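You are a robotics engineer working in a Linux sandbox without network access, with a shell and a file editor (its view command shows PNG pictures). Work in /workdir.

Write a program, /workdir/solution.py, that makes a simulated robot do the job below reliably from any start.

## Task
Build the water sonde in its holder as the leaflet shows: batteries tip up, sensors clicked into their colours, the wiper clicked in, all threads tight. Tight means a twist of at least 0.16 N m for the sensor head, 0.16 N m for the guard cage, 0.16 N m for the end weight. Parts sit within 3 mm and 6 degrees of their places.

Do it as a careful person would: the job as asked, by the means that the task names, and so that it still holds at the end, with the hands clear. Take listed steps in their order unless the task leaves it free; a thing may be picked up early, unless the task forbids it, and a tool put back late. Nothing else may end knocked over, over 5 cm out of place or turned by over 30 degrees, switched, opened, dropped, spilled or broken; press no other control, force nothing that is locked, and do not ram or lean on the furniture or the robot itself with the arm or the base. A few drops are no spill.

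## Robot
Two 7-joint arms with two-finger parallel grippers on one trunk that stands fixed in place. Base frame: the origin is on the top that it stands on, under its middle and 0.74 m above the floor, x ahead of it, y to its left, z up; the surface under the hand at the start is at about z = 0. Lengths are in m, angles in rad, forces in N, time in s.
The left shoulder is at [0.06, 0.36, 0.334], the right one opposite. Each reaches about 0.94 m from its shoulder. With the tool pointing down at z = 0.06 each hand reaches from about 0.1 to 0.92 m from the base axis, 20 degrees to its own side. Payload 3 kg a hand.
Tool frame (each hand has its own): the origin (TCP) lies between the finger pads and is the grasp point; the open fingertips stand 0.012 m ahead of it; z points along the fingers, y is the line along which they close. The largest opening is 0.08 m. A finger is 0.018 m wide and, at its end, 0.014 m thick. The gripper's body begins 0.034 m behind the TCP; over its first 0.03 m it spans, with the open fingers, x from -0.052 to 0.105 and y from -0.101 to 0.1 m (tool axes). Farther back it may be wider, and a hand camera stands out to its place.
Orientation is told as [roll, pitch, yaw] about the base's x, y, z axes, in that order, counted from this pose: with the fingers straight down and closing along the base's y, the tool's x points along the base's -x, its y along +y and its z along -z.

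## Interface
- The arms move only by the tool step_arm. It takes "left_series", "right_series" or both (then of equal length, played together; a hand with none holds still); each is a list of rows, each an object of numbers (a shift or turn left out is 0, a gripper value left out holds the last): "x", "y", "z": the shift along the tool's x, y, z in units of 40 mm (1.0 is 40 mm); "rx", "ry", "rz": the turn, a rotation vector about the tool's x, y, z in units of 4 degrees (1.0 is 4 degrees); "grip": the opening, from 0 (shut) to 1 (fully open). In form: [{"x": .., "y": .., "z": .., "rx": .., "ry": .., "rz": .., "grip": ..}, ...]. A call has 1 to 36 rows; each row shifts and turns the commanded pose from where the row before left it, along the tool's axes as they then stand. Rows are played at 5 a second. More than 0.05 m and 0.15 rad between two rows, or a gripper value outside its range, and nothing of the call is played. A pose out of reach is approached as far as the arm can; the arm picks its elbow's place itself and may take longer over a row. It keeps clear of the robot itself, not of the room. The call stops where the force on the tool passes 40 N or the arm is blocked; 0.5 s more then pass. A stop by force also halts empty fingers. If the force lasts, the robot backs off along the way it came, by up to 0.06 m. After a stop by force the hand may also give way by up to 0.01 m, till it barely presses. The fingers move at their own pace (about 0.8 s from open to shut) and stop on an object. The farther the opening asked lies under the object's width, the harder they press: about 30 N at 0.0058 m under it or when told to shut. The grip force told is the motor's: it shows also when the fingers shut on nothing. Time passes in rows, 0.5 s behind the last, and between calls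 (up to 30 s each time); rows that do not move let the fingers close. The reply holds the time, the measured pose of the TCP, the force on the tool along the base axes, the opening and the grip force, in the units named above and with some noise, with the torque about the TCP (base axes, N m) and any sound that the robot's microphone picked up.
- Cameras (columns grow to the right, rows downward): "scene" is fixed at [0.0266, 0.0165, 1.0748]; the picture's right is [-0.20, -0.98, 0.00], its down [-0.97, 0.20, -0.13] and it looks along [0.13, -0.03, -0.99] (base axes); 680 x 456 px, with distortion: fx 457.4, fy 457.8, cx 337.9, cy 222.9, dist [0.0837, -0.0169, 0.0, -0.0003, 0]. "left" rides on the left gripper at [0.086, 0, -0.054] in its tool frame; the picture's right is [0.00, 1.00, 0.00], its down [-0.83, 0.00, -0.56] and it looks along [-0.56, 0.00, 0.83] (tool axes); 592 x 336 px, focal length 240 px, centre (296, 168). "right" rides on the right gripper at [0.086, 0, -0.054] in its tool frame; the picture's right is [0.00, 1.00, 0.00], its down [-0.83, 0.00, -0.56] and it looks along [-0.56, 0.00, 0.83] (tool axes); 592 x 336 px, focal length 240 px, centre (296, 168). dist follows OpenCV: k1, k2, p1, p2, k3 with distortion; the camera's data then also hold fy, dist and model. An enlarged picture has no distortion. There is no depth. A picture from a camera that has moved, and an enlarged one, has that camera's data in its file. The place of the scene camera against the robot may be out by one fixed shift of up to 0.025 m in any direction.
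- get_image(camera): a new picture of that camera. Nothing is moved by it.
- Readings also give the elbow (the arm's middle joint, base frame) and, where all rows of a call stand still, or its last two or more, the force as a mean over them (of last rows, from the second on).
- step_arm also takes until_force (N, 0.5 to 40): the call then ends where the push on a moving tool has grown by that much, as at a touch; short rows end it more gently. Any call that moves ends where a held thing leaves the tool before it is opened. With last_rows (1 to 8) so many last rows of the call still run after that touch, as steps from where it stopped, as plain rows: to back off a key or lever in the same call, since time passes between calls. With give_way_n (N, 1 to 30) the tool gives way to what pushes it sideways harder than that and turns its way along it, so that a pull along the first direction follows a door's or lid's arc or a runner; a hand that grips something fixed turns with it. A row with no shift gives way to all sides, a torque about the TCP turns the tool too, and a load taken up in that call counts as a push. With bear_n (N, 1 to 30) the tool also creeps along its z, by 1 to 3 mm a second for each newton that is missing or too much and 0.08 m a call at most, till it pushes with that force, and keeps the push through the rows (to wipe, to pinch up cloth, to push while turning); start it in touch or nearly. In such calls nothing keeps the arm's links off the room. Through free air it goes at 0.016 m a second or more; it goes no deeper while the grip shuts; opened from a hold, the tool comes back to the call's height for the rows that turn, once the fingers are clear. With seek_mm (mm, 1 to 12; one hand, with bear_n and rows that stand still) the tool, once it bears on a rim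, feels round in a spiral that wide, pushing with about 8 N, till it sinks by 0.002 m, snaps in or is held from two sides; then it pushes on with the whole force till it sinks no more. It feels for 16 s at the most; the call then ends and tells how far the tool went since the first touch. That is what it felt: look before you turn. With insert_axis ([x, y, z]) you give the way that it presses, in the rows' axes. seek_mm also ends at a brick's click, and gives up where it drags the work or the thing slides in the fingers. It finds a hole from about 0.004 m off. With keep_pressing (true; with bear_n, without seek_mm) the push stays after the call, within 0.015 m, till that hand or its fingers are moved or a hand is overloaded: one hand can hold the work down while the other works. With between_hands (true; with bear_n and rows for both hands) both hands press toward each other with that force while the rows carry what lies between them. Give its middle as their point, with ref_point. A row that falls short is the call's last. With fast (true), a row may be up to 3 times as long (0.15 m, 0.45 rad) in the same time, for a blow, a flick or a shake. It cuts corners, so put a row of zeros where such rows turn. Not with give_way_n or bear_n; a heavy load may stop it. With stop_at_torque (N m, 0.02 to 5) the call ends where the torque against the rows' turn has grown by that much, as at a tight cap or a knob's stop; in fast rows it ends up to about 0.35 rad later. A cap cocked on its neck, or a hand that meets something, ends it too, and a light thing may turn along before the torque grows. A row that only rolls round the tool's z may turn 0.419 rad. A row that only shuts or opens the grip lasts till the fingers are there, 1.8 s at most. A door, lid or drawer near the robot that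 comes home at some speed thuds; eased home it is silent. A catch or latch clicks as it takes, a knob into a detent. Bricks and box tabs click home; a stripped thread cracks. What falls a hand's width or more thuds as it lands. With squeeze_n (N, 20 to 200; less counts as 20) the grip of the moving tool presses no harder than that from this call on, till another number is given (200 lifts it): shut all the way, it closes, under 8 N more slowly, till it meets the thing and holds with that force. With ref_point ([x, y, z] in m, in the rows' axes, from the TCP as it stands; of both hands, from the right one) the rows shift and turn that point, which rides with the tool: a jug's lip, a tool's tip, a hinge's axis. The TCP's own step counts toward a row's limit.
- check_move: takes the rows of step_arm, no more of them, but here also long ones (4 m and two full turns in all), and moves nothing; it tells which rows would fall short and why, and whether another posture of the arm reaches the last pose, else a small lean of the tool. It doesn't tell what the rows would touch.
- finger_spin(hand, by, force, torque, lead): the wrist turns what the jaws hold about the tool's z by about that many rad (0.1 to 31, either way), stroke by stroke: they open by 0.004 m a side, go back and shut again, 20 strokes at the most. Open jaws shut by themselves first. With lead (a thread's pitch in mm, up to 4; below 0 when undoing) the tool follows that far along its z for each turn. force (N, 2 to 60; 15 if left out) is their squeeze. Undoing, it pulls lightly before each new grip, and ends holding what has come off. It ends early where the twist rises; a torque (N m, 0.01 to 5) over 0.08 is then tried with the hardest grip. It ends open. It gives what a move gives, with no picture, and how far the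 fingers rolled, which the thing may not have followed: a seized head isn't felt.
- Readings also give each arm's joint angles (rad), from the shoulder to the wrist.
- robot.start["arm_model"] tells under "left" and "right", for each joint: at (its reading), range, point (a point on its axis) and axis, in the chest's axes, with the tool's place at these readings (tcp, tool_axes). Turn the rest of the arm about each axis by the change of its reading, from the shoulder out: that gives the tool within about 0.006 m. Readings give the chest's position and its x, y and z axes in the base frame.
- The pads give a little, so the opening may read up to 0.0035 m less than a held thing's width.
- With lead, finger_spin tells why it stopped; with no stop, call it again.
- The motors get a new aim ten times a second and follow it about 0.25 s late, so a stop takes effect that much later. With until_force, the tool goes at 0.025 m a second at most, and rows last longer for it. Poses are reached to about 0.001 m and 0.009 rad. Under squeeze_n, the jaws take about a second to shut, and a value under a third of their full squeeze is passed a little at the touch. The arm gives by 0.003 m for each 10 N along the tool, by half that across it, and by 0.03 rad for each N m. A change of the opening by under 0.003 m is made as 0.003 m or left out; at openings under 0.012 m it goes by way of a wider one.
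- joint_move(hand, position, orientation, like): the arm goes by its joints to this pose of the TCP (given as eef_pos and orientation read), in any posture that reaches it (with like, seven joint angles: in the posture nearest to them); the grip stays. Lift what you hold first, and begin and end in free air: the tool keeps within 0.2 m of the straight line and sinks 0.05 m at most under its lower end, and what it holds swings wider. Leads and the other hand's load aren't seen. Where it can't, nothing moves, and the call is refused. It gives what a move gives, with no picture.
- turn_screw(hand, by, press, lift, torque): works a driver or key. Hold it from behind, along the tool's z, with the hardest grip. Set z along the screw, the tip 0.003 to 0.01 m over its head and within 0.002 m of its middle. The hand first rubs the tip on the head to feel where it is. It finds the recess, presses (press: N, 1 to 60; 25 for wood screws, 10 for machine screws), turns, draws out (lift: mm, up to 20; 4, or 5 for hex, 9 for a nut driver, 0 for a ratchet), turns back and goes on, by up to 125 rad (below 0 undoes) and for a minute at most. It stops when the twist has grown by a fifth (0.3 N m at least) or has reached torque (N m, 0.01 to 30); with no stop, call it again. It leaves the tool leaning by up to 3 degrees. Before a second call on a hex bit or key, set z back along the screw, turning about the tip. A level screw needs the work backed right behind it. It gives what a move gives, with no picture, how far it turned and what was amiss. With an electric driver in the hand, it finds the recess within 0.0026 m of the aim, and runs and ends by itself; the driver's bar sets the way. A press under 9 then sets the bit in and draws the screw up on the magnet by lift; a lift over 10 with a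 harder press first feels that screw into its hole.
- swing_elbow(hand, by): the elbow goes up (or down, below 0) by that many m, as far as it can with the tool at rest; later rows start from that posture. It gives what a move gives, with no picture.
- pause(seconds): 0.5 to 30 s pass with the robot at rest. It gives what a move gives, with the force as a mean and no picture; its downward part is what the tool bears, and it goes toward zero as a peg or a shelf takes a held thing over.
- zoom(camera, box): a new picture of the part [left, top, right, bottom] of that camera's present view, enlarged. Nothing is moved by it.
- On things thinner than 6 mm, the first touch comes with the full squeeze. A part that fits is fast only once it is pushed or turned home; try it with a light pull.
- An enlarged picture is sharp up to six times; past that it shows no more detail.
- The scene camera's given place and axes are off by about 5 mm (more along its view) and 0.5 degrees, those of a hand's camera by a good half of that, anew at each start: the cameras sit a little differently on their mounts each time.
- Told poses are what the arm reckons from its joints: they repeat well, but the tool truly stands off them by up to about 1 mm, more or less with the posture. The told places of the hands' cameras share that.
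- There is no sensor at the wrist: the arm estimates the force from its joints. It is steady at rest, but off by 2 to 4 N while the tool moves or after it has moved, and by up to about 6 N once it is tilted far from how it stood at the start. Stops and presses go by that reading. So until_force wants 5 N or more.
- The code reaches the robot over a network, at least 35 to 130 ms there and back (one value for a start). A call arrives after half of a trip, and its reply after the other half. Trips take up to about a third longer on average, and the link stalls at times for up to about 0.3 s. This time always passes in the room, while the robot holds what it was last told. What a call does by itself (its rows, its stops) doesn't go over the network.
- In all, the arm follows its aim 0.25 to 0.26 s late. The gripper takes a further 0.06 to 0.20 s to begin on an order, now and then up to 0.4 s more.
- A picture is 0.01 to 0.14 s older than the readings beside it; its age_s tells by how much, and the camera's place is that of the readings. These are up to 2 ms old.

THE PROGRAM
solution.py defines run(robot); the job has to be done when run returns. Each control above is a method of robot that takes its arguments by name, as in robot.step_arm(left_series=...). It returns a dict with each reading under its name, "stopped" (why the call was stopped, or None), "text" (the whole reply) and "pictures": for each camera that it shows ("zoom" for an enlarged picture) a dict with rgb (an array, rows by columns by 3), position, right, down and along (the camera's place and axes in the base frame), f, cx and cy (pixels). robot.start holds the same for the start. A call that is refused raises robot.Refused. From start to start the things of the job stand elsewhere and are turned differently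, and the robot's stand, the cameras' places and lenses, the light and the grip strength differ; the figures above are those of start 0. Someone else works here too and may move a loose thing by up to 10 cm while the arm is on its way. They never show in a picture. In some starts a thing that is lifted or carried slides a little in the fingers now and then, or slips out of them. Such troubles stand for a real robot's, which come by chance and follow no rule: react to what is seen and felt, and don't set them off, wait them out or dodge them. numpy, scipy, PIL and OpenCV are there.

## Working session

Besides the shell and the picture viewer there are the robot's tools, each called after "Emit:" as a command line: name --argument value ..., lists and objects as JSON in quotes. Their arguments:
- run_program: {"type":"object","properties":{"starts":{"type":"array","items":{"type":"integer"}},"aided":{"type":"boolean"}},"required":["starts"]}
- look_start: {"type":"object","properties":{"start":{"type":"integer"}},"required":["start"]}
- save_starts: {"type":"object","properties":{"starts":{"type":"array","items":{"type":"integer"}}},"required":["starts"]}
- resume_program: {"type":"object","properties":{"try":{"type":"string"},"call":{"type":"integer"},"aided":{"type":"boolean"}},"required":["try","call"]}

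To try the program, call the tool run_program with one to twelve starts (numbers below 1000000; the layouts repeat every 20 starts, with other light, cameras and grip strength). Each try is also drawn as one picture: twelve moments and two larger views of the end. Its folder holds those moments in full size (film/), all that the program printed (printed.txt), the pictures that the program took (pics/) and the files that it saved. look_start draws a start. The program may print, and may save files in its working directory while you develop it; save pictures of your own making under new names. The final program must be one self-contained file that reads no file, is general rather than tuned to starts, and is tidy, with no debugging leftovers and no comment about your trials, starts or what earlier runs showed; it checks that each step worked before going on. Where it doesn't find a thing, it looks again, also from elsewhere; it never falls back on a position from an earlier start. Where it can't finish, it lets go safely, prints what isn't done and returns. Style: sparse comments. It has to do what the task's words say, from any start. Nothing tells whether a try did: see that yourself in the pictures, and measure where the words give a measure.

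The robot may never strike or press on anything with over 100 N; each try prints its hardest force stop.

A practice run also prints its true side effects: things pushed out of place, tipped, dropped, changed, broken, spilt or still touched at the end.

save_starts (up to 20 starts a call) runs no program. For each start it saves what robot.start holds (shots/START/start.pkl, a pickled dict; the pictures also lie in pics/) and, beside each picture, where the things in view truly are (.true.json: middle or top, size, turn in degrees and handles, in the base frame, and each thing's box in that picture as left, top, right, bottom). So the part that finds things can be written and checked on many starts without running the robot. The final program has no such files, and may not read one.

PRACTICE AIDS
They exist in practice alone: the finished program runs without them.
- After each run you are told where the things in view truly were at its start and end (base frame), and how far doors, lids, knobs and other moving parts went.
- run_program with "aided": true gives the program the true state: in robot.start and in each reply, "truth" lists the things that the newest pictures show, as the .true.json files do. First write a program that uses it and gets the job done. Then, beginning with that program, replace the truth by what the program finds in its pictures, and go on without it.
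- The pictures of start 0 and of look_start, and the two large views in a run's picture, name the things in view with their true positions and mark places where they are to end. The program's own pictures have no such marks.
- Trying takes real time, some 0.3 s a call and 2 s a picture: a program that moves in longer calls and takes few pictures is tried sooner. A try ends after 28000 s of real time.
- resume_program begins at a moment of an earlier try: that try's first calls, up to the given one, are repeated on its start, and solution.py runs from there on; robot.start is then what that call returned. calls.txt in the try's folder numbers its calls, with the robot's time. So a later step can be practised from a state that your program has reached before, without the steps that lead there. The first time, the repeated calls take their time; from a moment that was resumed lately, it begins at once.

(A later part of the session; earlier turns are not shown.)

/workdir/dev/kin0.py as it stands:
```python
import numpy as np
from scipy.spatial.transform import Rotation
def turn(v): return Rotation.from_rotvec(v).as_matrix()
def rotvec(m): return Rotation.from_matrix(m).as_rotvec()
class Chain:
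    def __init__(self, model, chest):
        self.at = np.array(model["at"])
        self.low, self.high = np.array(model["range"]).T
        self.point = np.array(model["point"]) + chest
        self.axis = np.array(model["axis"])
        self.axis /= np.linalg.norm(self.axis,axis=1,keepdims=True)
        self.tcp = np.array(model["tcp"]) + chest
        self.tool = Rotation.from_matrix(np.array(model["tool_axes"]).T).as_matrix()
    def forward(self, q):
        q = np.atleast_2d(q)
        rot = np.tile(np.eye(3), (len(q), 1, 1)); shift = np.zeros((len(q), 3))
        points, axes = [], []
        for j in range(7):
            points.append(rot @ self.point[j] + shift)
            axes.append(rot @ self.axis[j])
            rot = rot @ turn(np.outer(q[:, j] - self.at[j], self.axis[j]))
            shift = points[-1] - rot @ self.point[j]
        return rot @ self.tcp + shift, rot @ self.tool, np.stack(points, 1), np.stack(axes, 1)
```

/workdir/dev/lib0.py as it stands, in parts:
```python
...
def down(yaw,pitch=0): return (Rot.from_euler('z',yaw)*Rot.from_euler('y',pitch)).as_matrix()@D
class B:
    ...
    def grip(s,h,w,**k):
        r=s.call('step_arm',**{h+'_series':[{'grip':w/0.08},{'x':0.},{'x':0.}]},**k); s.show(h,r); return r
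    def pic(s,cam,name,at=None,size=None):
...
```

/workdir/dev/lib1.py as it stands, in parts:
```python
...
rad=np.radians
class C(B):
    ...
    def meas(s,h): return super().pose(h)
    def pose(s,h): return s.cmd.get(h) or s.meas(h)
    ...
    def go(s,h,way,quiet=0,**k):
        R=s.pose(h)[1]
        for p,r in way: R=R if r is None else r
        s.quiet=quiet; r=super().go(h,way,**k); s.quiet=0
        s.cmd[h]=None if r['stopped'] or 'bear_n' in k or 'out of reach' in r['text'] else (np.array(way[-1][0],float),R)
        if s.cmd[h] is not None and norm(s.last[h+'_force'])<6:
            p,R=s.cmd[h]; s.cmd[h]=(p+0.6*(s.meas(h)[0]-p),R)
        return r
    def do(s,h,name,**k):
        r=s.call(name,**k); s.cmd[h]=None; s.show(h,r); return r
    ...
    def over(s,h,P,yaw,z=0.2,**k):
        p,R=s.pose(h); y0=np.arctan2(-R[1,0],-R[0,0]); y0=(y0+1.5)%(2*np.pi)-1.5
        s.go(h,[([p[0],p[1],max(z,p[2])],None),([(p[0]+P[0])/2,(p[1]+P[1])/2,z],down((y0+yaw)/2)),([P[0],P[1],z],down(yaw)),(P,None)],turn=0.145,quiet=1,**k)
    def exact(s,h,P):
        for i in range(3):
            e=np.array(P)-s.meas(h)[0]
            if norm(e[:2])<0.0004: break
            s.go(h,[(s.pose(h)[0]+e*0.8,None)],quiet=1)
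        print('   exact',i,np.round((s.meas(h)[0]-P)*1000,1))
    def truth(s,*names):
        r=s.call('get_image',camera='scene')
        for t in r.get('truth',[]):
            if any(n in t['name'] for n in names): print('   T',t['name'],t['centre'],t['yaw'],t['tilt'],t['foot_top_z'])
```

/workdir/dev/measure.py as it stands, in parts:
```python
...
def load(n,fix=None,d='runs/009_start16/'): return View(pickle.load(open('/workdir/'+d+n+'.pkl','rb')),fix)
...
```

```bash
cd /workdir && head -c 7000 runs/011_start16/printed.txt; echo ......; cat runs/011_start16/calls.txt | head -70
```

```text
#3 t=96 p=[264.1 233.6  47.7] o=[0.0, 0.002, 1.565] F=[-2.2, -1.5, -0.3] Mz=0.04 w=13.4 g=18 
   exact 2 [-0.2  0.4  0.2]
#8 t=105 p=[380.   69.3  95.6] o=[-0.004, -0.002, 1.565] F=[-1.4, -0.9, 0.2] Mz=0.05 w=13.4 g=17 stopped in row 15 (right hand): the force on the tool changed by as much as
#9 t=106 p=[379.1  68.1  95.3] o=[-0.004, -0.002, 1.565] F=[-0.9, -0.4, -0.1] Mz=0.05 w=20.5 g=0 
#13 t=114 p=[289.1 306.8  47.7] o=[0.005, -0.002, 1.574] F=[-1.5, 0.3, 1.2] Mz=0.03 w=13.4 g=17 
#14 t=116 p=[289.2 306.6 144.2] o=[0.0, -0.001, 1.572] F=[-0.2, -0.4, 0.6] Mz=0.04 w=0.0 g=25 stopped in row 4 (right hand): the held thing left the tool; the commanded 
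   exact 2 [-0.7  1.8  0. ]
#18 t=123 p=[378.6  33.9  93.9] o=[0.0, -0.002, 1.574] F=[-1.6, -2.9, 6.2] Mz=0.17 w=0.0 g=26 
#19 t=124 p=[378.4  34.   93.9] o=[0.0, -0.002, 1.574] F=[-0.5, -1.1, 1.2] Mz=0.15 w=20.0 g=0 
#23 t=132 p=[386.8 280.6  69.3] o=[0.0, 0.0, 0.789] F=[-0.5, -0.8, 0.8] Mz=0.1 w=13.0 g=19 
   exact 1 [-0.  -0.3 -0.4]
#28 t=140 p=[379.7  50.5 112.4] o=[0.0, 0.0, 0.789] F=[0.2, -0.2, 2.0] Mz=0.06 w=13.0 g=19 stopped in row 15 (right hand): the force on the tool changed by as much as
#29 t=141 p=[379.7  50.5 112.4] o=[0.0, 0.0, 0.789] F=[0.3, -0.2, 1.4] Mz=0.07 w=20.0 g=0 
   T green battery [0.38, 0.065, 0.073] 24.0 0 [0.048, 0.098]
   T green battery [0.365, 0.05, 0.073] 117.0 0 [0.048, 0.098]
   T green battery [0.306, 0.286, 0.007] 74.0 90 [-0.001, 0.015]
   T green battery [0.395, 0.05, 0.073] 172.0 0 [0.048, 0.098]
   T drying capsule [0.38, 0.05, 0.079] -90.0 0 [0.048, 0.109]
#36 t=149 p=[224.4  12.4  36.1] o=[0.002, -0.002, 1.569] F=[-0.6, -1.6, -0.5] Mz=-0.01 w=57.9 g=20 
   exact 2 [-0.1  0.1  0.4]
#41 t=157 p=[379.6  49.8 112.4] o=[-0.002, -0.003, 2.094] F=[-1.0, -0.6, 0.4] Mz=0.19 w=57.9 g=21 stopped in row 15 (right hand): the force on the tool changed by as much as
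   T sensor head [0.381, 0.049, 0.105] -34.0 0 [0.076, 0.135]
#43 t=174 p=[379.6  49.7 111.3] o=[0.002, 0.003, 1.182] F=[-0.4, -1.6, 0.5] Mz=0.04 w=72.8 g=0  fingers rolled: 3.002 strokes: 3
   T sensor head [0.38, 0.05, 0.104] 154.0 0 [0.075, 0.133]
#45 t=191 p=[379.9  49.5 110. ] o=[0.0, 0.009, 0.274] F=[-0.6, -0.3, 0.4] Mz=0.05 w=72.8 g=0  fingers rolled: 3.002 strokes: 3
   T sensor head [0.38, 0.05, 0.103] -18.0 0 [0.074, 0.132]
clock: 191.2
left_eef_pos: [0.0606, 0.7282, 0.3879]
left_orientation: [-0.002, 0.002, 1.567]
left_force: [0.3, 0.5, 0.5]
left_mean force: [0.24, 0.49, 0.58]
left_moment: [0.06, 0.08, 0.04]
left_width: 0.0801
left_grip_force: 0.0
left_joint angles: [-1.517, -0.597, -0.044, 2.499, -0.024, 1.243, 0.021]
left_elbow: [0.0501, 0.2512, 0.6422]
right_eef_pos: [0.3799, 0.0495, 0.11]
right_orientation: [0.0, 0.009, 0.274]
right_force: [-0.6, -0.3, 0.4]
right_mean force: [-0.75, -0.18, 0.53]
right_moment: [0.1, 0.01, 0.05]
right_width: 0.0728
right_grip_force: 0.0
right_joint angles: [1.127, 0.307, -0.209, 2.325, 0.136, 0.525, 0.536]
right_elbow: [0.15, -0.211, 0.611]
chest position: [-0.0001, 0.0001, 0.3339]
chest axes: [[1.0, 0.0, 0.0], [0.0, 1.0, 0.0], [0.0, 0.0, 1.0]]
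fingers rolled: 3.002
strokes: 3
......
1 1.2 s step_arm
2 2.2 s step_arm
3 5.5 s joint_move
4 7.5 s step_arm
5 10.7 s step_arm
6 14.1 s step_arm
7 15.7 s step_arm
8 18.2 s step_arm
9 20.0 s step_arm
10 22.2 s step_arm
11 25.6 s step_arm
12 26.9 s step_arm
13 28.7 s step_arm
14 31.3 s step_arm
15 32.1 s step_arm
16 32.3 s get_image
17 36.3 s step_arm
18 38.4 s step_arm
19 39.2 s step_arm
20 41.4 s step_arm
21 42.2 s step_arm
22 43.6 s step_arm
23 44.4 s step_arm
24 46.9 s step_arm
25 47.6 s step_arm
26 49.5 s step_arm
27 51.7 s step_arm
28 51.8 s get_image
29 51.9 s get_image
30 52.0 s zoom
31 55.7 s step_arm
32 56.7 s step_arm
33 58.9 s step_arm
34 61.1 s step_arm
35 61.9 s step_arm
36 62.7 s step_arm
37 62.8 s get_image
38 62.9 s zoom
39 66.5 s step_arm
40 68.4 s step_arm
41 70.4 s step_arm
42 70.5 s get_image
43 70.6 s get_image
44 70.7 s zoom
45 73.1 s step_arm
46 74.1 s step_arm
47 76.3 s step_arm
48 78.5 s step_arm
49 79.3 s step_arm
50 80.1 s step_arm
51 81.0 s step_arm
52 81.0 s get_image
53 81.1 s zoom
54 85.0 s step_arm
55 86.4 s step_arm
56 88.4 s step_arm
57 92.2 s step_arm
58 93.4 s step_arm
59 95.6 s step_arm
60 98.4 s step_arm
61 99.2 s step_arm
62 100.0 s step_arm
63 100.9 s step_arm
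64 104.8 s step_arm
65 106.2 s step_arm
66 107.8 s step_arm
67 110.8 s step_arm
68 112.0 s step_arm
69 114.2 s step_arm
70 115.5 s step_arm
```

```bash
cd /workdir && tail -5 runs/011_start16/calls.txt; ls runs/011_start16 runs/011_start16/film; python3 - <<'E'
import json,glob,collections
c=collections.Counter()
for s in range(20):
    f=glob.glob(f'shots/{s}/pics/*scene.true.json')[0]
    d=json.load(open(f))
    L=d if isinstance(d,list) else d.get('things',d)
    for t in L:
        c[(t['name'],t.get('tilt'))]+=1
    if s==16:
        for t in L: print(t)
for k in sorted(c,key=str): print(k,c[k])
E
```

```text
98 157.2 s get_image
99 173.7 s finger_spin
100 173.8 s get_image
101 191.2 s finger_spin
102 191.3 s get_image
runs/011_start16:
c_done.pkl
c_done.png
c_in.pkl
c_in.png
calls.txt
d_in.pkl
d_in.png
film
film.png
pics
printed.txt
solution.py

runs/011_start16/film:
00_0s.png
01_18s.png
02_31s.png
03_49s.png
04_67s.png
05_85s.png
06_98s.png
07_117s.png
08_140s.png
09_157s.png
10_174s.png
11_191s.png
{'name': 'battery housing', 'centre': [0.455, 0.181, 0.037], 'size': [0.058, 0.058, 0.074], 'yaw': 134.0, 'tilt': 0, 'foot_top_z': [0.0, 0.074], 'box': [268, 160, 297, 196]}
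{'name': 'green battery', 'centre': [0.264, 0.23, 0.025], 'size': [0.014, 0.014, 0.05], 'yaw': 24.0, 'tilt': 0, 'foot_top_z': [0.0, 0.05], 'box': [237, 245, 248, 258]}
{'name': 'green battery', 'centre': [0.277, 0.086, 0.025], 'size': [0.014, 0.014, 0.05], 'yaw': 117.0, 'tilt': 0, 'foot_top_z': [0.0, 0.05], 'box': [303, 249, 310, 262]}
{'name': 'green battery', 'centre': [0.29, 0.309, 0.025], 'size': [0.014, 0.014, 0.05], 'yaw': -74.0, 'tilt': 0, 'foot_top_z': [0.0, 0.05], 'box': [205, 229, 217, 242]}
{'name': 'green battery', 'centre': [0.383, 0.182, 0.025], 'size': [0.014, 0.014, 0.05], 'yaw': 173.0, 'tilt': 0, 'foot_top_z': [0.0, 0.05], 'box': [270, 199, 279, 214]}
{'name': 'drying capsule', 'centre': [0.388, 0.28, 0.036], 'size': [0.014, 0.014, 0.061], 'yaw': -90.0, 'tilt': 0, 'foot_top_z': [0.005, 0.066], 'box': [228, 188, 237, 201]}
{'name': 'sensor head', 'centre': [0.225, 0.011, 0.029], 'size': [0.058, 0.058, 0.058], 'yaw': -64.0, 'tilt': 0, 'foot_top_z': [0.0, 0.058], 'box': [322, 268, 349, 299]}
{'name': 'acidity sensor', 'centre': [0.428, -0.22, 0.032], 'size': [0.012, 0.012, 0.053], 'yaw': -95.0, 'tilt': 0, 'foot_top_z': [0.005, 0.058], 'box': [446, 207, 455, 216]}
{'name': 'conductivity sensor', 'centre': [0.48, -0.269, 0.036], 'size': [0.012, 0.012, 0.061], 'yaw': -95.0, 'tilt': 0, 'foot_top_z': [0.005, 0.066], 'box': [469, 188, 480, 199]}
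{'name': 'oxygen sensor', 'centre': [0.424, -0.265, 0.04], 'size': [0.012, 0.012, 0.069], 'yaw': -95.0, 'tilt': 0, 'foot_top_z': [0.005, 0.074], 'box': [466, 208, 478, 221]}
{'name': 'turbidity sensor', 'centre': [0.484, -0.224, 0.044], 'size': [0.012, 0.012, 0.077], 'yaw': -95.0, 'tilt': 0, 'foot_top_z': [0.005, 0.082], 'box': [450, 180, 461, 195]}
{'name': 'wiper', 'centre': [0.304, -0.238, 0.006], 'size': [0.044, 0.014, 0.094], 'yaw': 88.0, 'tilt': 88, 'foot_top_z': [-0.002, 0.014], 'box': [443, 248, 464, 290]}
{'name': 'guard cage', 'centre': [0.46, -0.02, 0.029], 'size': [0.058, 0.058, 0.098], 'yaw': -160.0, 'tilt': 90, 'foot_top_z': [0.0, 0.058], 'box': [349, 165, 382, 213]}
{'name': 'end weight', 'centre': [0.349, -0.14, 0.01], 'size': [0.058, 0.058, 0.02], 'yaw': 64.0, 'tilt': 0, 'foot_top_z': [0.0, 0.02], 'box': [397, 230, 423, 255]}
{'name': 'leaflet', 'centre': [0.688, 0.026, 0.133], 'size': [0.42, 0.193, 0.265], 'yaw': -89.0, 'tilt': 0, 'foot_top_z': [0.0, 0.265], 'box': [269, 2, 467, 155]}
{'name': 'cell block', 'centre': [0.388, 0.325, 0.012], 'size': [0.136, 0.096, 0.023], 'yaw': -90.0, 'tilt': 0, 'foot_top_z': [0.0, 0.023], 'box': [182, 174, 251, 222]}
('acidity sensor', 0) 20
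('battery housing', 0) 20
('cell block', 0) 7
('conductivity sensor', 0) 20
('drying capsule', 0) 20
('end weight', 0) 20
('green battery', 0) 80
('guard cage', 90) 20
('leaflet', 0) 18
('oxygen sensor', 0) 20
('sample bottle', 0) 9
('sensor block', 0) 6
('sensor head', 0) 20
('turbidity sensor', 0) 20
('wiper', 88) 20
```

Emit:
look_start --start 16

```text
clock: 0.0
left_eef_pos: [0.5844, 0.3533, 0.3199]
left_orientation: [0.0, 0.0, 0.0]
left_force: [0.0, 0.0, 0.0]
left_moment: [0.0, 0.0, 0.0]
left_width: 0.0801
left_grip_force: 0.0
left_joint angles: [0.021, -0.056, -0.009, 2.168, -0.002, 1.03, 0.012]
left_elbow: [0.1251, 0.359, 0.654]
right_eef_pos: [0.6394, -0.1216, 0.336]
right_orientation: [0.0, 0.0, 0.002]
right_force: [0.0, 0.0, 0.0]
right_moment: [0.0, 0.0, 0.0]
right_width: 0.0801
right_grip_force: 0.0
right_joint angles: [0.325, 0.236, 0.073, 1.751, -0.019, 1.157, 0.401]
right_elbow: [0.204, -0.3051, 0.622]
chest position: [-0.0001, 0.0001, 0.3339]
chest axes: [[1.0, 0.0, 0.0], [0.0, 1.0, 0.0], [0.0, 0.0, 1.0]]
pictures: runs/012_start16/pics/000_scene.png, runs/012_start16/pics/000_right.png, runs/012_start16/pics/000_left.png
```

View /workdir/runs/012_start16/pics/000_scene.png

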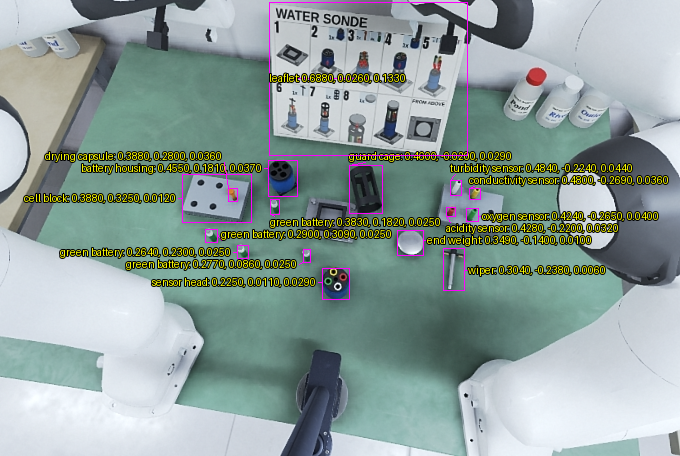

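View /workdir/runs/011_start16/film.png

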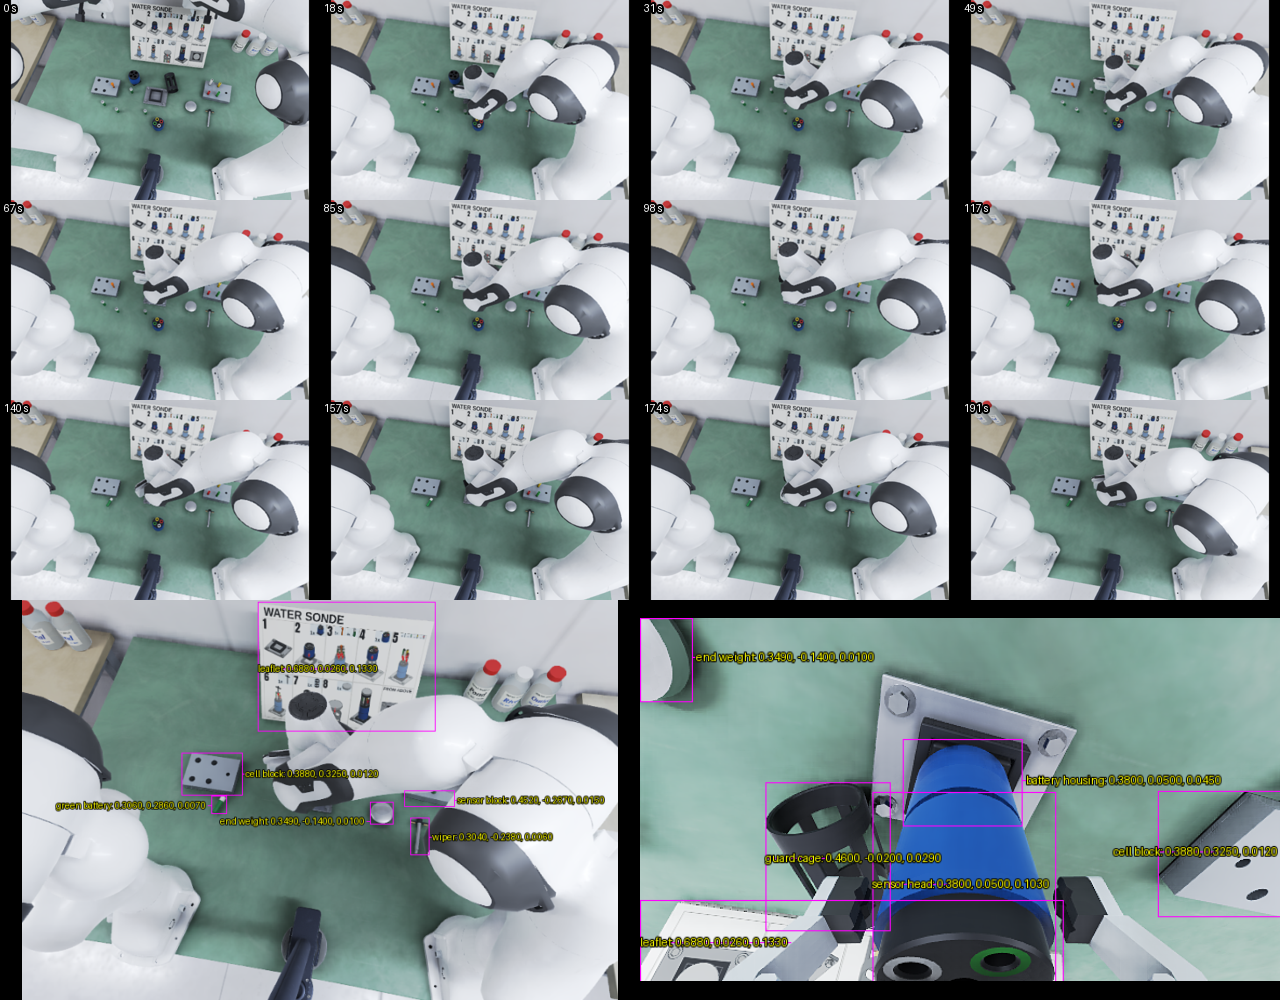

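```bash
cd /workdir && cat > solution.py <<'E'
exec(open('/workdir/dev/lib1.py').read())
def roll(b,h,a,n,**k):
    rows=[{'rz':float(np.degrees(a/n)/4)} for i in range(n)]
    return b.do(h,'step_arm',**{h+'_series':rows},**k)
def run(robot):
    b=C(robot); h='right'
    H=np.array([.37944,.05007,0])
    for i in range(8):
        p,R=b.meas(h)
        yaw=b.last[h+'_orientation'][2]
        b.quiet=1
        roll(b,h,-(2.8-yaw),8); b.quiet=0
        p,R=b.meas(h)
        b.go(h,[([H[0],H[1],p[2]],down(2.8))],quiet=1)
        b.grip(h,0,squeeze_n=30)
        r=roll(b,h,3.0,10,stop_at_torque=0.25)
        if r['stopped']: print(r['text'][:600])
        b.truth('head')
        if r['stopped']:
            r=b.do(h,'pause',seconds=0.6)
            r=roll(b,h,0.3,20,stop_at_torque=0.25); b.truth('head')
            r=b.do(h,'pause',seconds=0.6)
            b.grip(h,0.07)
            r=b.do(h,'finger_spin',hand=h,by=1.0,force=30,torque=0.3,lead=2); print(r['text'][:700]); b.truth('head')
            break
        b.grip(h,0.07)
    b.pic(h,'tight')
E
```

```text
(no output)
```

Emit:
resume_program --try "runs/011_start16" --call 102 --aided true

```text
start 16: the program ran to its end; ended at 207 s after 19 calls; force stops 3, the hardest at 56 N; side effects: sonde cell0 is still touched; sonde cell1 is still touched; picture: runs/013_start16/film.png
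truly, at the start (base frame, m): battery housing middle [0.455, 0.181, 0.037], turned 134.0 degrees; green battery middle [0.264, 0.23, 0.025], turned 24.0 degrees; green battery middle [0.277, 0.086, 0.025], turned 117.0 degrees; green battery middle [0.29, 0.309, 0.025], turned -74.0 degrees; green battery middle [0.383, 0.182, 0.025], turned 173.0 degrees; drying capsule middle [0.388, 0.28, 0.036], turned -90.0 degrees; sensor head middle [0.225, 0.011, 0.029], turned -64.0 degrees; acidity sensor middle [0.428, -0.22, 0.032], turned -95.0 degrees; conductivity sensor middle [0.48, -0.269, 0.036], turned -95.0 degrees; oxygen sensor middle [0.424, -0.265, 0.04], turned -95.0 degrees; turbidity sensor middle [0.484, -0.224, 0.044], turned -95.0 degrees; wiper middle [0.304, -0.238, 0.006], turned 88.0 degrees; guard cage middle [0.46, -0.02, 0.029], turned -160.0 degrees; end weight middle [0.349, -0.14, 0.01], turned 64.0 degrees; leaflet middle [0.688, 0.026, 0.133], turned -89.0 degrees; cell block middle [0.388, 0.325, 0.012], turned -90.0 degrees
truly, at the end (base frame, m): battery housing middle [0.376, 0.051, 0.048], turned 90.0 degrees; green battery middle [0.374, 0.067, 0.076], turned 11.0 degrees; green battery middle [0.358, 0.051, 0.074], turned 101.0 degrees; green battery middle [0.468, -0.24, 0.054], turned -74.0 degrees; green battery middle [0.388, 0.052, 0.077], turned 58.0 degrees; drying capsule middle [0.388, 0.28, 0.036], turned -90.0 degrees; sensor head middle [0.225, 0.011, 0.029], turned -64.0 degrees; acidity sensor middle [0.428, -0.22, 0.032], turned -95.0 degrees; conductivity sensor middle [0.48, -0.269, 0.036], turned -95.0 degrees; oxygen sensor middle [0.424, -0.265, 0.04], turned -95.0 degrees; turbidity sensor middle [0.484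, -0.225, 0.044], turned -93.0 degrees; wiper middle [0.304, -0.238, 0.006], turned 88.0 degrees; guard cage middle [0.459, -0.018, 0.029], turned 110.0 degrees; end weight middle [0.349, -0.14, 0.01], turned 64.0 degrees; cell block middle [0.388, 0.325, 0.012], turned -90.0 degrees; leaflet middle [0.688, 0.026, 0.133], turned -89.0 degrees
6, 0.005, -0.206] F=[-2.8, -9.7, 18.2] Mz=0.05 w=69.1 g=0 
#7 t=180 p=[398.7  13.9 106.5] o=[0.03, -0.025, 1.039] F=[0.4, -1.8, -1.2] Mz=0.03 w=70.0 g=0 stopped in row 5 (right hand): the force on the tool passed its limit at 45
#9 t=187 p=[381.3  50.1 107.5] o=[0.004, 0.0, 2.798] F=[0.5, 1.4, 1.9] Mz=0.02 w=14.5 g=23 
#10 t=188 p=[381.9  50.2 107.6] o=[-0.004, 0.007, 2.714] F=[1.8, 1.4, 0.2] Mz=-0.08 w=14.3 g=22 stopped in row 2 (right hand): the torque grew by the amount asked; the com
clock: 187.8
left_eef_pos: [0.0603, 0.7285, 0.388]
left_orientation: [-0.002, 0.002, 1.567]
left_force: [2.5, 0.2, -1.0]
left_moment: [-0.03, 0.33, 0.15]
left_width: 0.0801
left_grip_force: 0.0
left_joint angles: [-1.517, -0.597, -0.045, 2.498, -0.026, 1.243, 0.021]
left_elbow: [0.0502, 0.251, 0.6419]
right_eef_pos: [0.3819, 0.0502, 0.1076]
right_orientation: [-0.004, 0.007, 2.714]
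right_force: [1.8, 1.4, 0.2]
right_moment: [0.41, -0.25, -0.08]
right_width: 0.0143
right_grip_force: 22.2
right_joint angles: [-1.283, -0.518, 2.232, 2.286, 0.703, 0.637, -2.292]
right_elbow: [0.0651, -0.149, 0.582
   T sensor head [0.225, 0.011, 0.029] -64.0 0 [0.0, 0.058]
#12 t=189 p=[381.7  50.2 107.7] o=[-0.002, 0.005, 2.712] F=[1.2, 1.3, 0.7] Mz=-0.09 w=14.3 g=22 
#13 t=195 p=[381.9  50.6 107.9] o=[0.002, 0.009, 2.503] F=[0.2, -0.8, 1.0] Mz=0.26 w=13.9 g=23 stopped in row 16 (right hand): the torque grew by the amount asked; the co
   T sensor head [0.225, 0.011, 0.029] -64.0 0 [0.0, 0.058]
#15 t=197 p=[381.9  50.7 107.9] o=[0.0, 0.009, 2.503] F=[0.3, -0.9, 0.6] Mz=0.26 w=13.9 g=23 
#16 t=198 p=[381.9  50.6 107.9] o=[0.0, 0.007, 2.501] F=[-0.2, -1.1, -0.5] Mz=0.08 w=70.2 g=0 
#17 t=207 p=[386.1  51.3 109.7] o=[-0.01, 0.009, 1.496] F=[0.2, -1.9, -0.6] Mz=0.0 w=21.8 g=0  fingers rolled: 0.995 strokes: 1
clock: 207.0
left_eef_pos: [0.0603, 0.7284, 0.388]
left_orientation: [-0.002, 0.002, 1.567]
left_force: [2.6, 0.3, -0.8]
left_mean force: [2.58, 0.28, -0.88]
left_moment: [-0.03, 0.33, 0.15]
left_width: 0.0801
left_grip_force: 0.0
left_joint angles: [-1.517, -0.597, -0.045, 2.498, -0.026, 1.243, 0.021]
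left_elbow: [0.0502, 0.251, 0.6419]
right_eef_pos: [0.3861, 0.0513, 0.1097]
right_orientation: [-0.01, 0.009, 1.496]
right_force: [0.2, -1.9, -0.6]
right_mean force: [0.18, -1.81, -0.66]
right_moment: [0.2, 0.07, 0.0]
right_width: 0.0218
right_grip_force: 0.0
right_joint angles: [-1.121, -0.686, 2.051, 2.244, 0.909, 0.773, -1.199]
right_elbow: [0.0261, -0.121, 0.5541]
chest position: [-0.0001,
```

View /workdir/runs/013_start16/film.png

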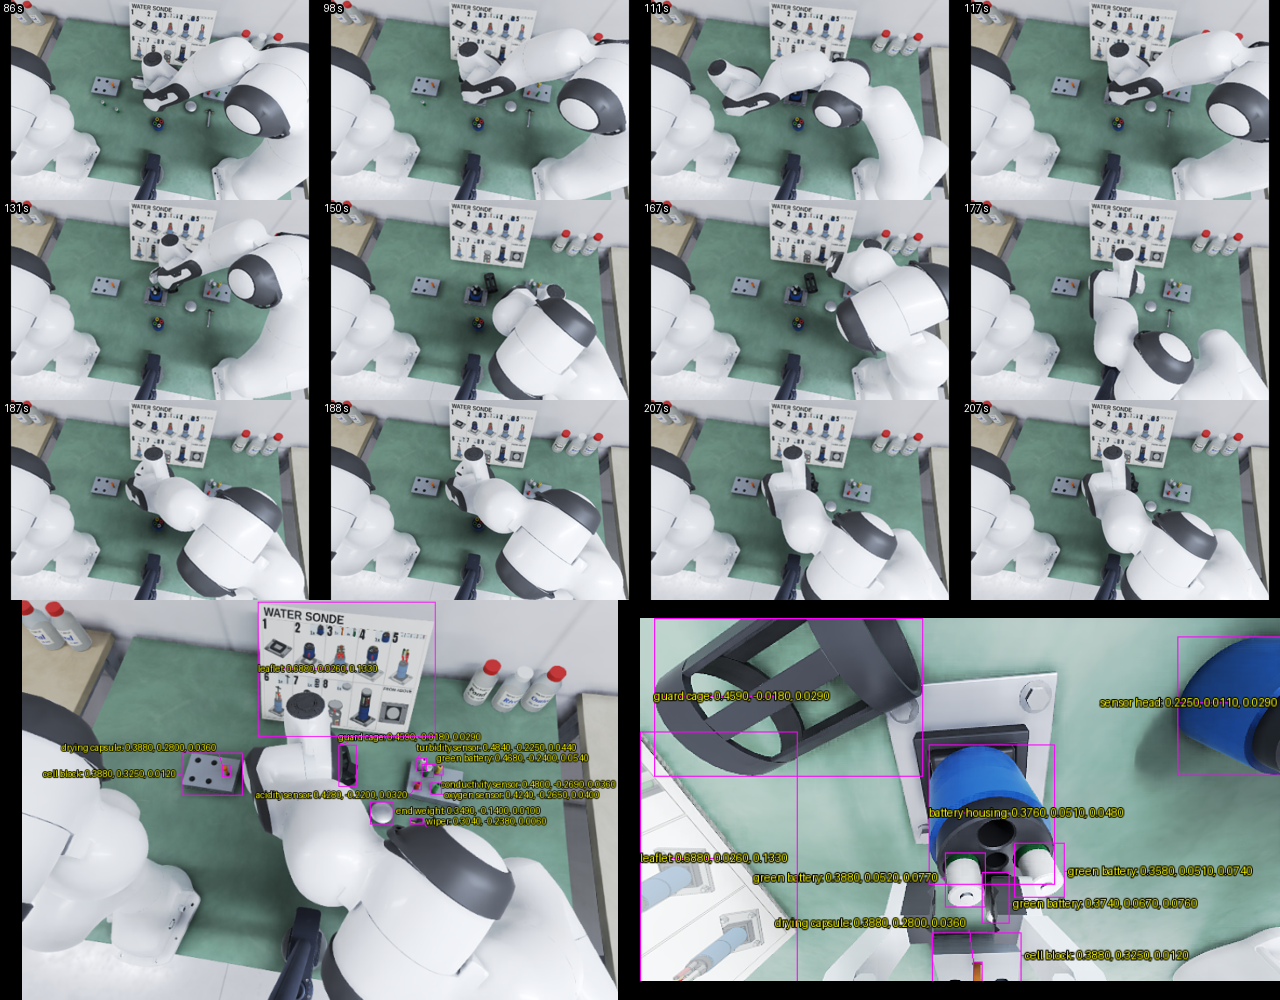

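```bash
cd /workdir && diff <(cut -d' ' -f1,2,4 runs/011_start16/calls.txt) <(cut -d' ' -f1,2,4 runs/013_start16/calls.txt) | head -30; head -20 runs/013_start16/printed.txt; cat runs/010_start16/solution.py
```

```text
70,102c70,121
< 70 115.5 step_arm
< 71 117.3 step_arm
< 72 118.3 step_arm
< 73 119.1 step_arm
< 74 122.7 step_arm
< 75 124.5 step_arm
< 76 126.1 step_arm
< 77 128.5 step_arm
< 78 129.7 step_arm
< 79 131.9 step_arm
< 80 134.8 step_arm
< 81 135.6 step_arm
< 82 135.7 get_image
< 83 135.8 zoom
< 84 139.6 step_arm
< 85 141.0 step_arm
< 86 142.6 step_arm
< 87 142.7 get_image
< 88 142.8 get_image
< 89 142.9 zoom
< 90 145.8 step_arm
< 91 147.2 step_arm
< 92 149.4 step_arm
< 93 151.8 step_arm
< 94 152.6 step_arm
< 95 153.4 step_arm
< 96 153.5 get_image
< 97 157.1 step_arm
< 98 157.2 get_image
#2 t=172 p=[392.1  13.5  94.4] o=[0.003, 0.002, 2.798] F=[-0.1, -3.0, 5.5] Mz=-0.02 w=0.0 g=0 stopped in row 8 (right hand): the force on the tool passed its limit at 56
#3 t=173 p=[392.2  13.1  94.3] o=[0.002, 0.002, 2.798] F=[0.2, -1.3, 1.7] Mz=0.0 w=0.0 g=1 
#4 t=177 p=[392.6  13.4  94.3] o=[-0.005, 0.004, -0.205] F=[-0.4, -1.2, 0.0] Mz=0.0 w=0.0 g=0 
#6 t=179 p=[394.7  11.6 101.3] o=[0.016, 0.005, -0.206] F=[-2.8, -9.7, 18.2] Mz=0.05 w=69.1 g=0 
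#7 t=180 p=[398.7  13.9 106.5] o=[0.03, -0.025, 1.039] F=[0.4, -1.8, -1.2] Mz=0.03 w=70.0 g=0 stopped in row 5 (right hand): the force on the tool passed its limit at 45
#9 t=187 p=[381.3  50.1 107.5] o=[0.004, 0.0, 2.798] F=[0.5, 1.4, 1.9] Mz=0.02 w=14.5 g=23 
#10 t=188 p=[381.9  50.2 107.6] o=[-0.004, 0.007, 2.714] F=[1.8, 1.4, 0.2] Mz=-0.08 w=14.3 g=22 stopped in row 2 (right hand): the torque grew by the amount asked; the com
clock: 187.8
left_eef_pos: [0.0603, 0.7285, 0.388]
left_orientation: [-0.002, 0.002, 1.567]
left_force: [2.5, 0.2, -1.0]
left_moment: [-0.03, 0.33, 0.15]
left_width: 0.0801
left_grip_force: 0.0
left_joint angles: [-1.517, -0.597, -0.045, 2.498, -0.026, 1.243, 0.021]
left_elbow: [0.0502, 0.251, 0.6419]
right_eef_pos: [0.3819, 0.0502, 0.1076]
right_orientation: [-0.004, 0.007, 2.714]
right_force: [1.8, 1.4, 0.2]
right_moment: [0.41, -0.25, -0.08]
exec(open('/workdir/dev/lib1.py').read())
def run(robot):
    b=C(robot); h='right'
    for k in HANDS:
        p,R=b.pose(k); b.go(k,[([p[0],p[1],0.4],None)],quiet=1)
    b.jm('left',[-1.57,-0.6,0,2.5,0,1.24,0])
    H=np.array([.37907,.0505,0])
    b.go(h,[([0.4,0,0.4],None)],grip=0,quiet=1)
    for d,z in (([0,0,0],.03),([-0.03,0,0],.04),([-0.09,0,0],.02)):
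        b.over(h,H+d+Z*z,0,z=0.08); b.go(h,[(H+d+Z*0.005,None)],step=0.001,until_force=6)
    b.over(h,[.4543,.1811,.11],rad(44.5),grip=0.075)
    b.go(h,[([.4543,.1811,.052],None)],step=.02,quiet=1); b.grip(h,0,squeeze_n=20)
    b.over(h,H+Z*0.085,0.004,z=0.13); b.exact(h,H+Z*0.085)
    b.pic(h,'h_in')
    b.go(h,[(b.pose(h)[0]-Z*0.035,None)],step=0.002,until_force=10)
    for d in (X,-X,Y,-Y):
        b.go(h,[(b.pose(h)[0]+Z*0.001+d*0.006,None)],step=0.0005,until_force=6)
        b.go(h,[(H+Z*b.pose(h)[0][2]-Z*0.001,None)],quiet=1)
    b.grip(h,0.075); b.over(h,H+Z*0.15,0,z=0.15,still=2)
    b.truth('housing')
    p=b.pic(h,'hous',at=H+Z*0.07,size=0.09)
    def housing(x):
        c=circle(4)*.0154
        return upright([x[0],x[1],x[3]],x[2]),[(.02,.0627,.029),(.0627,.0735,.02575)],[],[(a,b,.074,.0073) for a,b,_ in c]+[(0,0,.074,.0046)]
    x=fit([View(p,b.fix)],housing,[H[0],H[1],0,.009],[2e-3,2e-3,.05,2e-3]); print(x*1000)
    top=x[3]+.074
    for k,c in enumerate(([.3816,.1823],[.2763,.0866])):
        b.over(h,[*c,.09],0,z=0.13,grip=0.035); b.go(h,[([*c,.05],None)],step=.02,quiet=1); b.grip(h,0)
        P=np.array([x[0],x[1],top+.05+.004])+turn(Z*x[2])@([.0154,0,0] if k==0 else [-.0154,0,0])+(0 if k==0 else 0.0012*Y)
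        b.over(h,P,0,z=0.17); b.exact(h,P); b.pic(h,f'b_in{k}',at=P-Z*0.04,size=0.07)
        b.go(h,[(b.pose(h)[0]-Z*0.042,None)],step=0.003,until_force=8)
        b.grip(h,0.02); b.over(h,H+Z*0.15,0,z=0.15,still=2); b.truth('green'); b.pic(h,f'b_done{k}',at=H+Z*0.08,size=0.09)
```

```bash
cd /workdir && cat > solution.py <<'E'
exec(open('/workdir/dev/lib1.py').read())
def roll(b,h,a,n,**k):
    rows=[{'rz':float(np.degrees(a/n)/4)} for i in range(n)]
    return b.do(h,'step_arm',**{h+'_series':rows},**k)
def run(robot):
    b=C(robot); h='right'
    H=np.array([.37944,.05007,0])
    c=[.2244,.0117]
    b.over(h,[*c,.1],rad(90),z=0.17,grip=0.076); b.go(h,[([*c,.036],None)],step=.02,quiet=1); b.grip(h,0)
    P=H+[0,0,.115+.036]
    b.over(h,P,rad(160),z=0.19); b.exact(h,P)
    b.go(h,[(b.pose(h)[0]-Z*0.06,None)],step=0.003,until_force=8); b.truth('head')
    for i in range(8):
        r=roll(b,h,3.0,10,stop_at_torque=0.25)
        b.truth('head')
        if r['stopped']:
            r=b.do(h,'pause',seconds=0.6)
            r=roll(b,h,0.3,20,stop_at_torque=0.1); b.truth('head')
            r=b.do(h,'pause',seconds=0.6)
            b.grip(h,0.07)
            r=b.do(h,'finger_spin',hand=h,by=1.0,force=30,torque=0.3,lead=2); print(r['stopped'],r['text'][-200:]); b.truth('head')
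            break
        b.grip(h,0.07)
        p,R=b.meas(h)
        yaw=b.last[h+'_orientation'][2]
        b.quiet=1
        roll(b,h,-(2.8-yaw),8); b.quiet=0
        p,R=b.meas(h)
        b.go(h,[([H[0],H[1],p[2]],down(2.8))],quiet=1)
        b.grip(h,0,squeeze_n=30)
    b.over(h,H+Z*0.18,0,z=0.18,grip=0.04,still=2)
    b.pic(h,'tight',at=H+Z*0.11,size=0.1)
E
```

```text
(no output)
```

Emit:
resume_program --try "runs/010_start16" --call 56 --aided true

```text
start 16: the program ran to its end; ended at 192 s after 57 calls; force stops 0; side effects: none; picture: runs/014_start16/film.png
truly, at the start (base frame, m): battery housing middle [0.455, 0.181, 0.037], turned 134.0 degrees; green battery middle [0.264, 0.23, 0.025], turned 24.0 degrees; green battery middle [0.277, 0.086, 0.025], turned 117.0 degrees; green battery middle [0.29, 0.309, 0.025], turned -74.0 degrees; green battery middle [0.383, 0.182, 0.025], turned 173.0 degrees; drying capsule middle [0.388, 0.28, 0.036], turned -90.0 degrees; sensor head middle [0.225, 0.011, 0.029], turned -64.0 degrees; acidity sensor middle [0.428, -0.22, 0.032], turned -95.0 degrees; conductivity sensor middle [0.48, -0.269, 0.036], turned -95.0 degrees; oxygen sensor middle [0.424, -0.265, 0.04], turned -95.0 degrees; turbidity sensor middle [0.484, -0.224, 0.044], turned -95.0 degrees; wiper middle [0.304, -0.238, 0.006], turned 88.0 degrees; guard cage middle [0.46, -0.02, 0.029], turned -160.0 degrees; end weight middle [0.349, -0.14, 0.01], turned 64.0 degrees; leaflet middle [0.688, 0.026, 0.133], turned -89.0 degrees; cell block middle [0.388, 0.325, 0.012], turned -90.0 degrees
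truly, at the end (base frame, m): battery housing middle [0.38, 0.05, 0.045], turned 91.0 degrees; green battery middle [0.264, 0.23, 0.025], turned 24.0 degrees; green battery middle [0.29, 0.309, 0.025], turned -74.0 degrees; drying capsule middle [0.388, 0.28, 0.036], turned -90.0 degrees; sensor head middle [0.38, 0.05, 0.099], turned 6.0 degrees; acidity sensor middle [0.428, -0.22, 0.032], turned -95.0 degrees; conductivity sensor middle [0.48, -0.269, 0.036], turned -95.0 degrees; oxygen sensor middle [0.424, -0.265, 0.04], turned -95.0 degrees; turbidity sensor middle [0.484, -0.224, 0.044], turned -95.0 degrees; wiper middle [0.304, -0.238, 0.006], turned 88.0 degrees; guard cage middle [0.46, -0.02, 0.029], turned -160.0 degrees; end weight middle [0.349, -0.14, 0.01], turned 64.0 degrees; leaflet middle [0.688, 0.026, 0.133], turned -89.0 degrees; cell block middle [0.388, 0.325, 0.012], turned -90.0 degrees; sensor block middle [0.452, -0.267, 0.015], turned -95.0 degrees
 111.2] o=[-0.002, 0.002, -0.206] F=[-2.6, 0.9, 0.0] Mz=0.07 w=57.0 g=24 
#18 t=119 p=[379.6  50.5 111.7] o=[0.0, 0.004, -0.204] F=[-1.5, -0.6, 0.1] Mz=0.02 w=70.0 g=0 
#21 t=124 p=[379.9  49.8 111.7] o=[0.004, -0.004, 2.789] F=[-2.3, -1.7, -0.7] Mz=0.14 w=57.9 g=25 
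#22 t=127 p=[379.3  50.  110.8] o=[0.003, 0.004, -0.211] F=[-1.2, 0.1, -0.3] Mz=0.03 w=57.9 g=25 
#24 t=128 p=[379.5  50.1 111.9] o=[-0.003, 0.0, -0.209] F=[-1.0, -1.2, -0.4] Mz=0.0 w=70.0 g=0 
#27 t=134 p=[379.3  50.5 111.8] o=[-0.002, 0.001, 2.793] F=[-0.4, -1.2, -0.7] Mz=0.01 w=57.6 g=24 
#28 t=138 p=[379.1  50.5 111.6] o=[-0.004, 0.0, -0.206] F=[-0.4, -2.7, 0.0] Mz=0.08 w=57.6 g=24 
#30 t=140 p=[379.1  50.3 111.9] o=[0.004, 0.004, -0.208] F=[0.0, -0.6, 0.9] Mz=0.01 w=69.7 g=0 
#33 t=146 p=[379.8  50.5 111.7] o=[0.003, -0.003, 2.791] F=[-0.8, -1.6, 1.3] Mz=0.14 w=57.4 g=25 
#34 t=149 p=[380.   50.  112.1] o=[0.002, 0.005, -0.205] F=[0.3, -0.7, -0.4] Mz=-0.08 w=57.4 g=24 
#36 t=151 p=[379.9  49.9 111.7] o=[0.002, 0.005, -0.206] F=[0.1, -0.5, -0.4] Mz=-0.03 w=70.4 g=0 
#39 t=156 p=[379.6  50.1 111.9] o=[0.0, -0.002, 2.794] F=[-0.3, -2.2, 0.0] Mz=0.02 w=57.6 g=25 
#40 t=160 p=[379.6  49.7 112. ] o=[0.004, 0.002, -0.206] F=[-0.1, -0.5, -0.6] Mz=0.06 w=57.6 g=25 
#42 t=162 p=[379.7  49.9 112.1] o=[0.004, 0.002, -0.206] F=[0.0, -1.3, -0.3] Mz=0.05 w=69.7 g=0 
#45 t=167 p=[379.5  49.7 112.2] o=[0.0, 0.0, 2.787] F=[-0.3, -0.2, -0.7] Mz=0.04 w=57.0 g=27 
#46 t=169 p=[379.4  49.9 111.8] o=[0.002, 0.002, 2.098] F=[1.2, -0.3, 0.9] Mz=-0.06 w=57.0 g=28 stopped in row 3 (right hand): the torque grew by the amount asked; the com
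#48 t=170 p=[379.4  49.9 111.8] o=[0.002, 0.002, 2.098] F=[1.3, -0.3, 0.8] Mz=-0.09 w=57.0 g=28 
#49 t=172 p=[379.4  50.  111.8] o=[0.003, 0.003, 2.047] F=[0.8, -2.2, 0.3] Mz=-0.02 w=57.0 g=27 stopped in row 6 (right hand): the torque grew by the amount asked; the com
#51 t=173 p=[379.4  50.  111.8] o=[0.002, 0.003, 2.047] F=[1.3, -2.4, 0.2] Mz=-0.02 w=57.0 g=28 
#52 t=174 p=[379.4  50.  111.8] o=[0.002, 0.003, 2.047] F=[1.0, -2.2, 0.3] Mz=-0.02 w=70.0 g=0 
#53 t=187 p=[379.3  49.9 111.7] o=[0.0, 0.002, 1.838] F=[0.0, -1.1, -0.4] Mz=0.14 w=71.9 g=0 the twist at the wrist rose to the torque asked for fingers rolled: 0.035 strokes: 2
the twist at the wrist rose to the torque asked for 
chest position: [-0.0001, 0.0001, 0.3339]
chest axes: [[1.0, 0.0, 0.0], [0.0, 1.0, 0.0], [0.0, 0.0, 1.0]]
fingers rolled: 0.035
strokes: 2
stopped: the twist at the wrist rose to the torque asked for
```

```bash
cd /workdir && head -24 runs/014_start16/printed.txt; cat runs/014_start16/calls.txt | sed -n '57,200p' | tr '\n' ';'
```

```text
#3 t=96 p=[224.5  12.   35.8] o=[-0.003, -0.004, 1.564] F=[-1.4, -0.5, 0.0] Mz=0.08 w=57.9 g=20 
   exact 2 [ 0.3 -0.5 -0.3]
#8 t=105 p=[379.6  49.6 111.7] o=[-0.002, 0.004, 2.787] F=[-0.7, 0.4, -0.1] Mz=0.01 w=57.9 g=21 stopped in row 15 (right hand): the force on the tool changed by as much as
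#10 t=108 p=[379.   50.3 111.4] o=[0.002, -0.002, -0.206] F=[-1.3, 0.4, -3.3] Mz=0.22 w=57.9 g=21 
#12 t=110 p=[379.4  49.4 112.3] o=[0.004, -0.002, -0.215] F=[-0.4, -0.5, 0.1] Mz=0.22 w=70.0 g=0 
#15 t=115 p=[379.3  50.3 112.2] o=[0.005, 0.0, 2.792] F=[-0.8, -0.7, -0.2] Mz=0.08 w=57.0 g=25 
#16 t=118 p=[379.4  50.6 111.2] o=[-0.002, 0.002, -0.206] F=[-2.6, 0.9, 0.0] Mz=0.07 w=57.0 g=24 
#18 t=119 p=[379.6  50.5 111.7] o=[0.0, 0.004, -0.204] F=[-1.5, -0.6, 0.1] Mz=0.02 w=70.0 g=0 
#21 t=124 p=[379.9  49.8 111.7] o=[0.004, -0.004, 2.789] F=[-2.3, -1.7, -0.7] Mz=0.14 w=57.9 g=25 
#22 t=127 p=[379.3  50.  110.8] o=[0.003, 0.004, -0.211] F=[-1.2, 0.1, -0.3] Mz=0.03 w=57.9 g=25 
#24 t=128 p=[379.5  50.1 111.9] o=[-0.003, 0.0, -0.209] F=[-1.0, -1.2, -0.4] Mz=0.0 w=70.0 g=0 
#27 t=134 p=[379.3  50.5 111.8] o=[-0.002, 0.001, 2.793] F=[-0.4, -1.2, -0.7] Mz=0.01 w=57.6 g=24 
#28 t=138 p=[379.1  50.5 111.6] o=[-0.004, 0.0, -0.206] F=[-0.4, -2.7, 0.0] Mz=0.08 w=57.6 g=24 
#30 t=140 p=[379.1  50.3 111.9] o=[0.004, 0.004, -0.208] F=[0.0, -0.6, 0.9] Mz=0.01 w=69.7 g=0 
#33 t=146 p=[379.8  50.5 111.7] o=[0.003, -0.003, 2.791] F=[-0.8, -1.6, 1.3] Mz=0.14 w=57.4 g=25 
#34 t=149 p=[380.   50.  112.1] o=[0.002, 0.005, -0.205] F=[0.3, -0.7, -0.4] Mz=-0.08 w=57.4 g=24 
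#36 t=151 p=[379.9  49.9 111.7] o=[0.002, 0.005, -0.206] F=[0.1, -0.5, -0.4] Mz=-0.03 w=70.4 g=0 
#39 t=156 p=[379.6  50.1 111.9] o=[0.0, -0.002, 2.794] F=[-0.3, -2.2, 0.0] Mz=0.02 w=57.6 g=25 
#40 t=160 p=[379.6  49.7 112. ] o=[0.004, 0.002, -0.206] F=[-0.1, -0.5, -0.6] Mz=0.06 w=57.6 g=25 
#42 t=162 p=[379.7  49.9 112.1] o=[0.004, 0.002, -0.206] F=[0.0, -1.3, -0.3] Mz=0.05 w=69.7 g=0 
#45 t=167 p=[379.5  49.7 112.2] o=[0.0, 0.0, 2.787] F=[-0.3, -0.2, -0.7] Mz=0.04 w=57.0 g=27 
#46 t=169 p=[379.4  49.9 111.8] o=[0.002, 0.002, 2.098] F=[1.2, -0.3, 0.9] Mz=-0.06 w=57.0 g=28 stopped in row 3 (right hand): the torque grew by the amount asked; the com
#48 t=170 p=[379.4  49.9 111.8] o=[0.002, 0.002, 2.098] F=[1.3, -0.3, 0.8] Mz=-0.09 w=57.0 g=28 
#49 t=172 p=[379.4  50.  111.8] o=[0.003, 0.003, 2.047] F=[0.8, -2.2, 0.3] Mz=-0.02 w=57.0 g=27 stopped in row 6 (right hand): the torque grew by the amount asked; the com
57 92.0 s step_arm;58 93.4 s step_arm;59 95.6 s step_arm;60 99.4 s step_arm;61 100.2 s step_arm;62 101.0 s step_arm;63 101.8 s step_arm;64 105.4 s step_arm;65 105.5 s get_image;66 108.5 s step_arm;67 108.6 s get_image;68 110.2 s step_arm;69 112.4 s step_arm;70 113.2 s step_arm;71 115.1 s step_arm;72 117.7 s step_arm;73 117.8 s get_image;74 119.2 s step_arm;75 121.4 s step_arm;76 122.2 s step_arm;77 124.3 s step_arm;78 127.0 s step_arm;79 127.1 s get_image;80 128.5 s step_arm;81 130.7 s step_arm;82 131.6 s step_arm;83 133.7 s step_arm;84 137.8 s step_arm;85 138.0 s get_image;86 140.1 s step_arm;87 142.3 s step_arm;88 143.2 s step_arm;89 145.5 s step_arm;90 148.8 s step_arm;91 148.9 s get_image;92 151.1 s step_arm;93 153.4 s step_arm;94 154.2 s step_arm;95 156.1 s step_arm;96 160.2 s step_arm;97 160.3 s get_image;98 162.5 s step_arm;99 164.7 s step_arm;100 165.5 s step_arm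;101 167.3 s step_arm;102 168.8 s step_arm;103 168.9 s get_image;104 170.1 s pause;105 171.8 s step_arm;106 171.8 s get_image;107 173.1 s pause;108 174.4 s step_arm;109 187.3 s finger_spin;110 187.4 s get_image;111 191.8 s step_arm;112 191.9 s get_image;113 192.0 s zoom;
```

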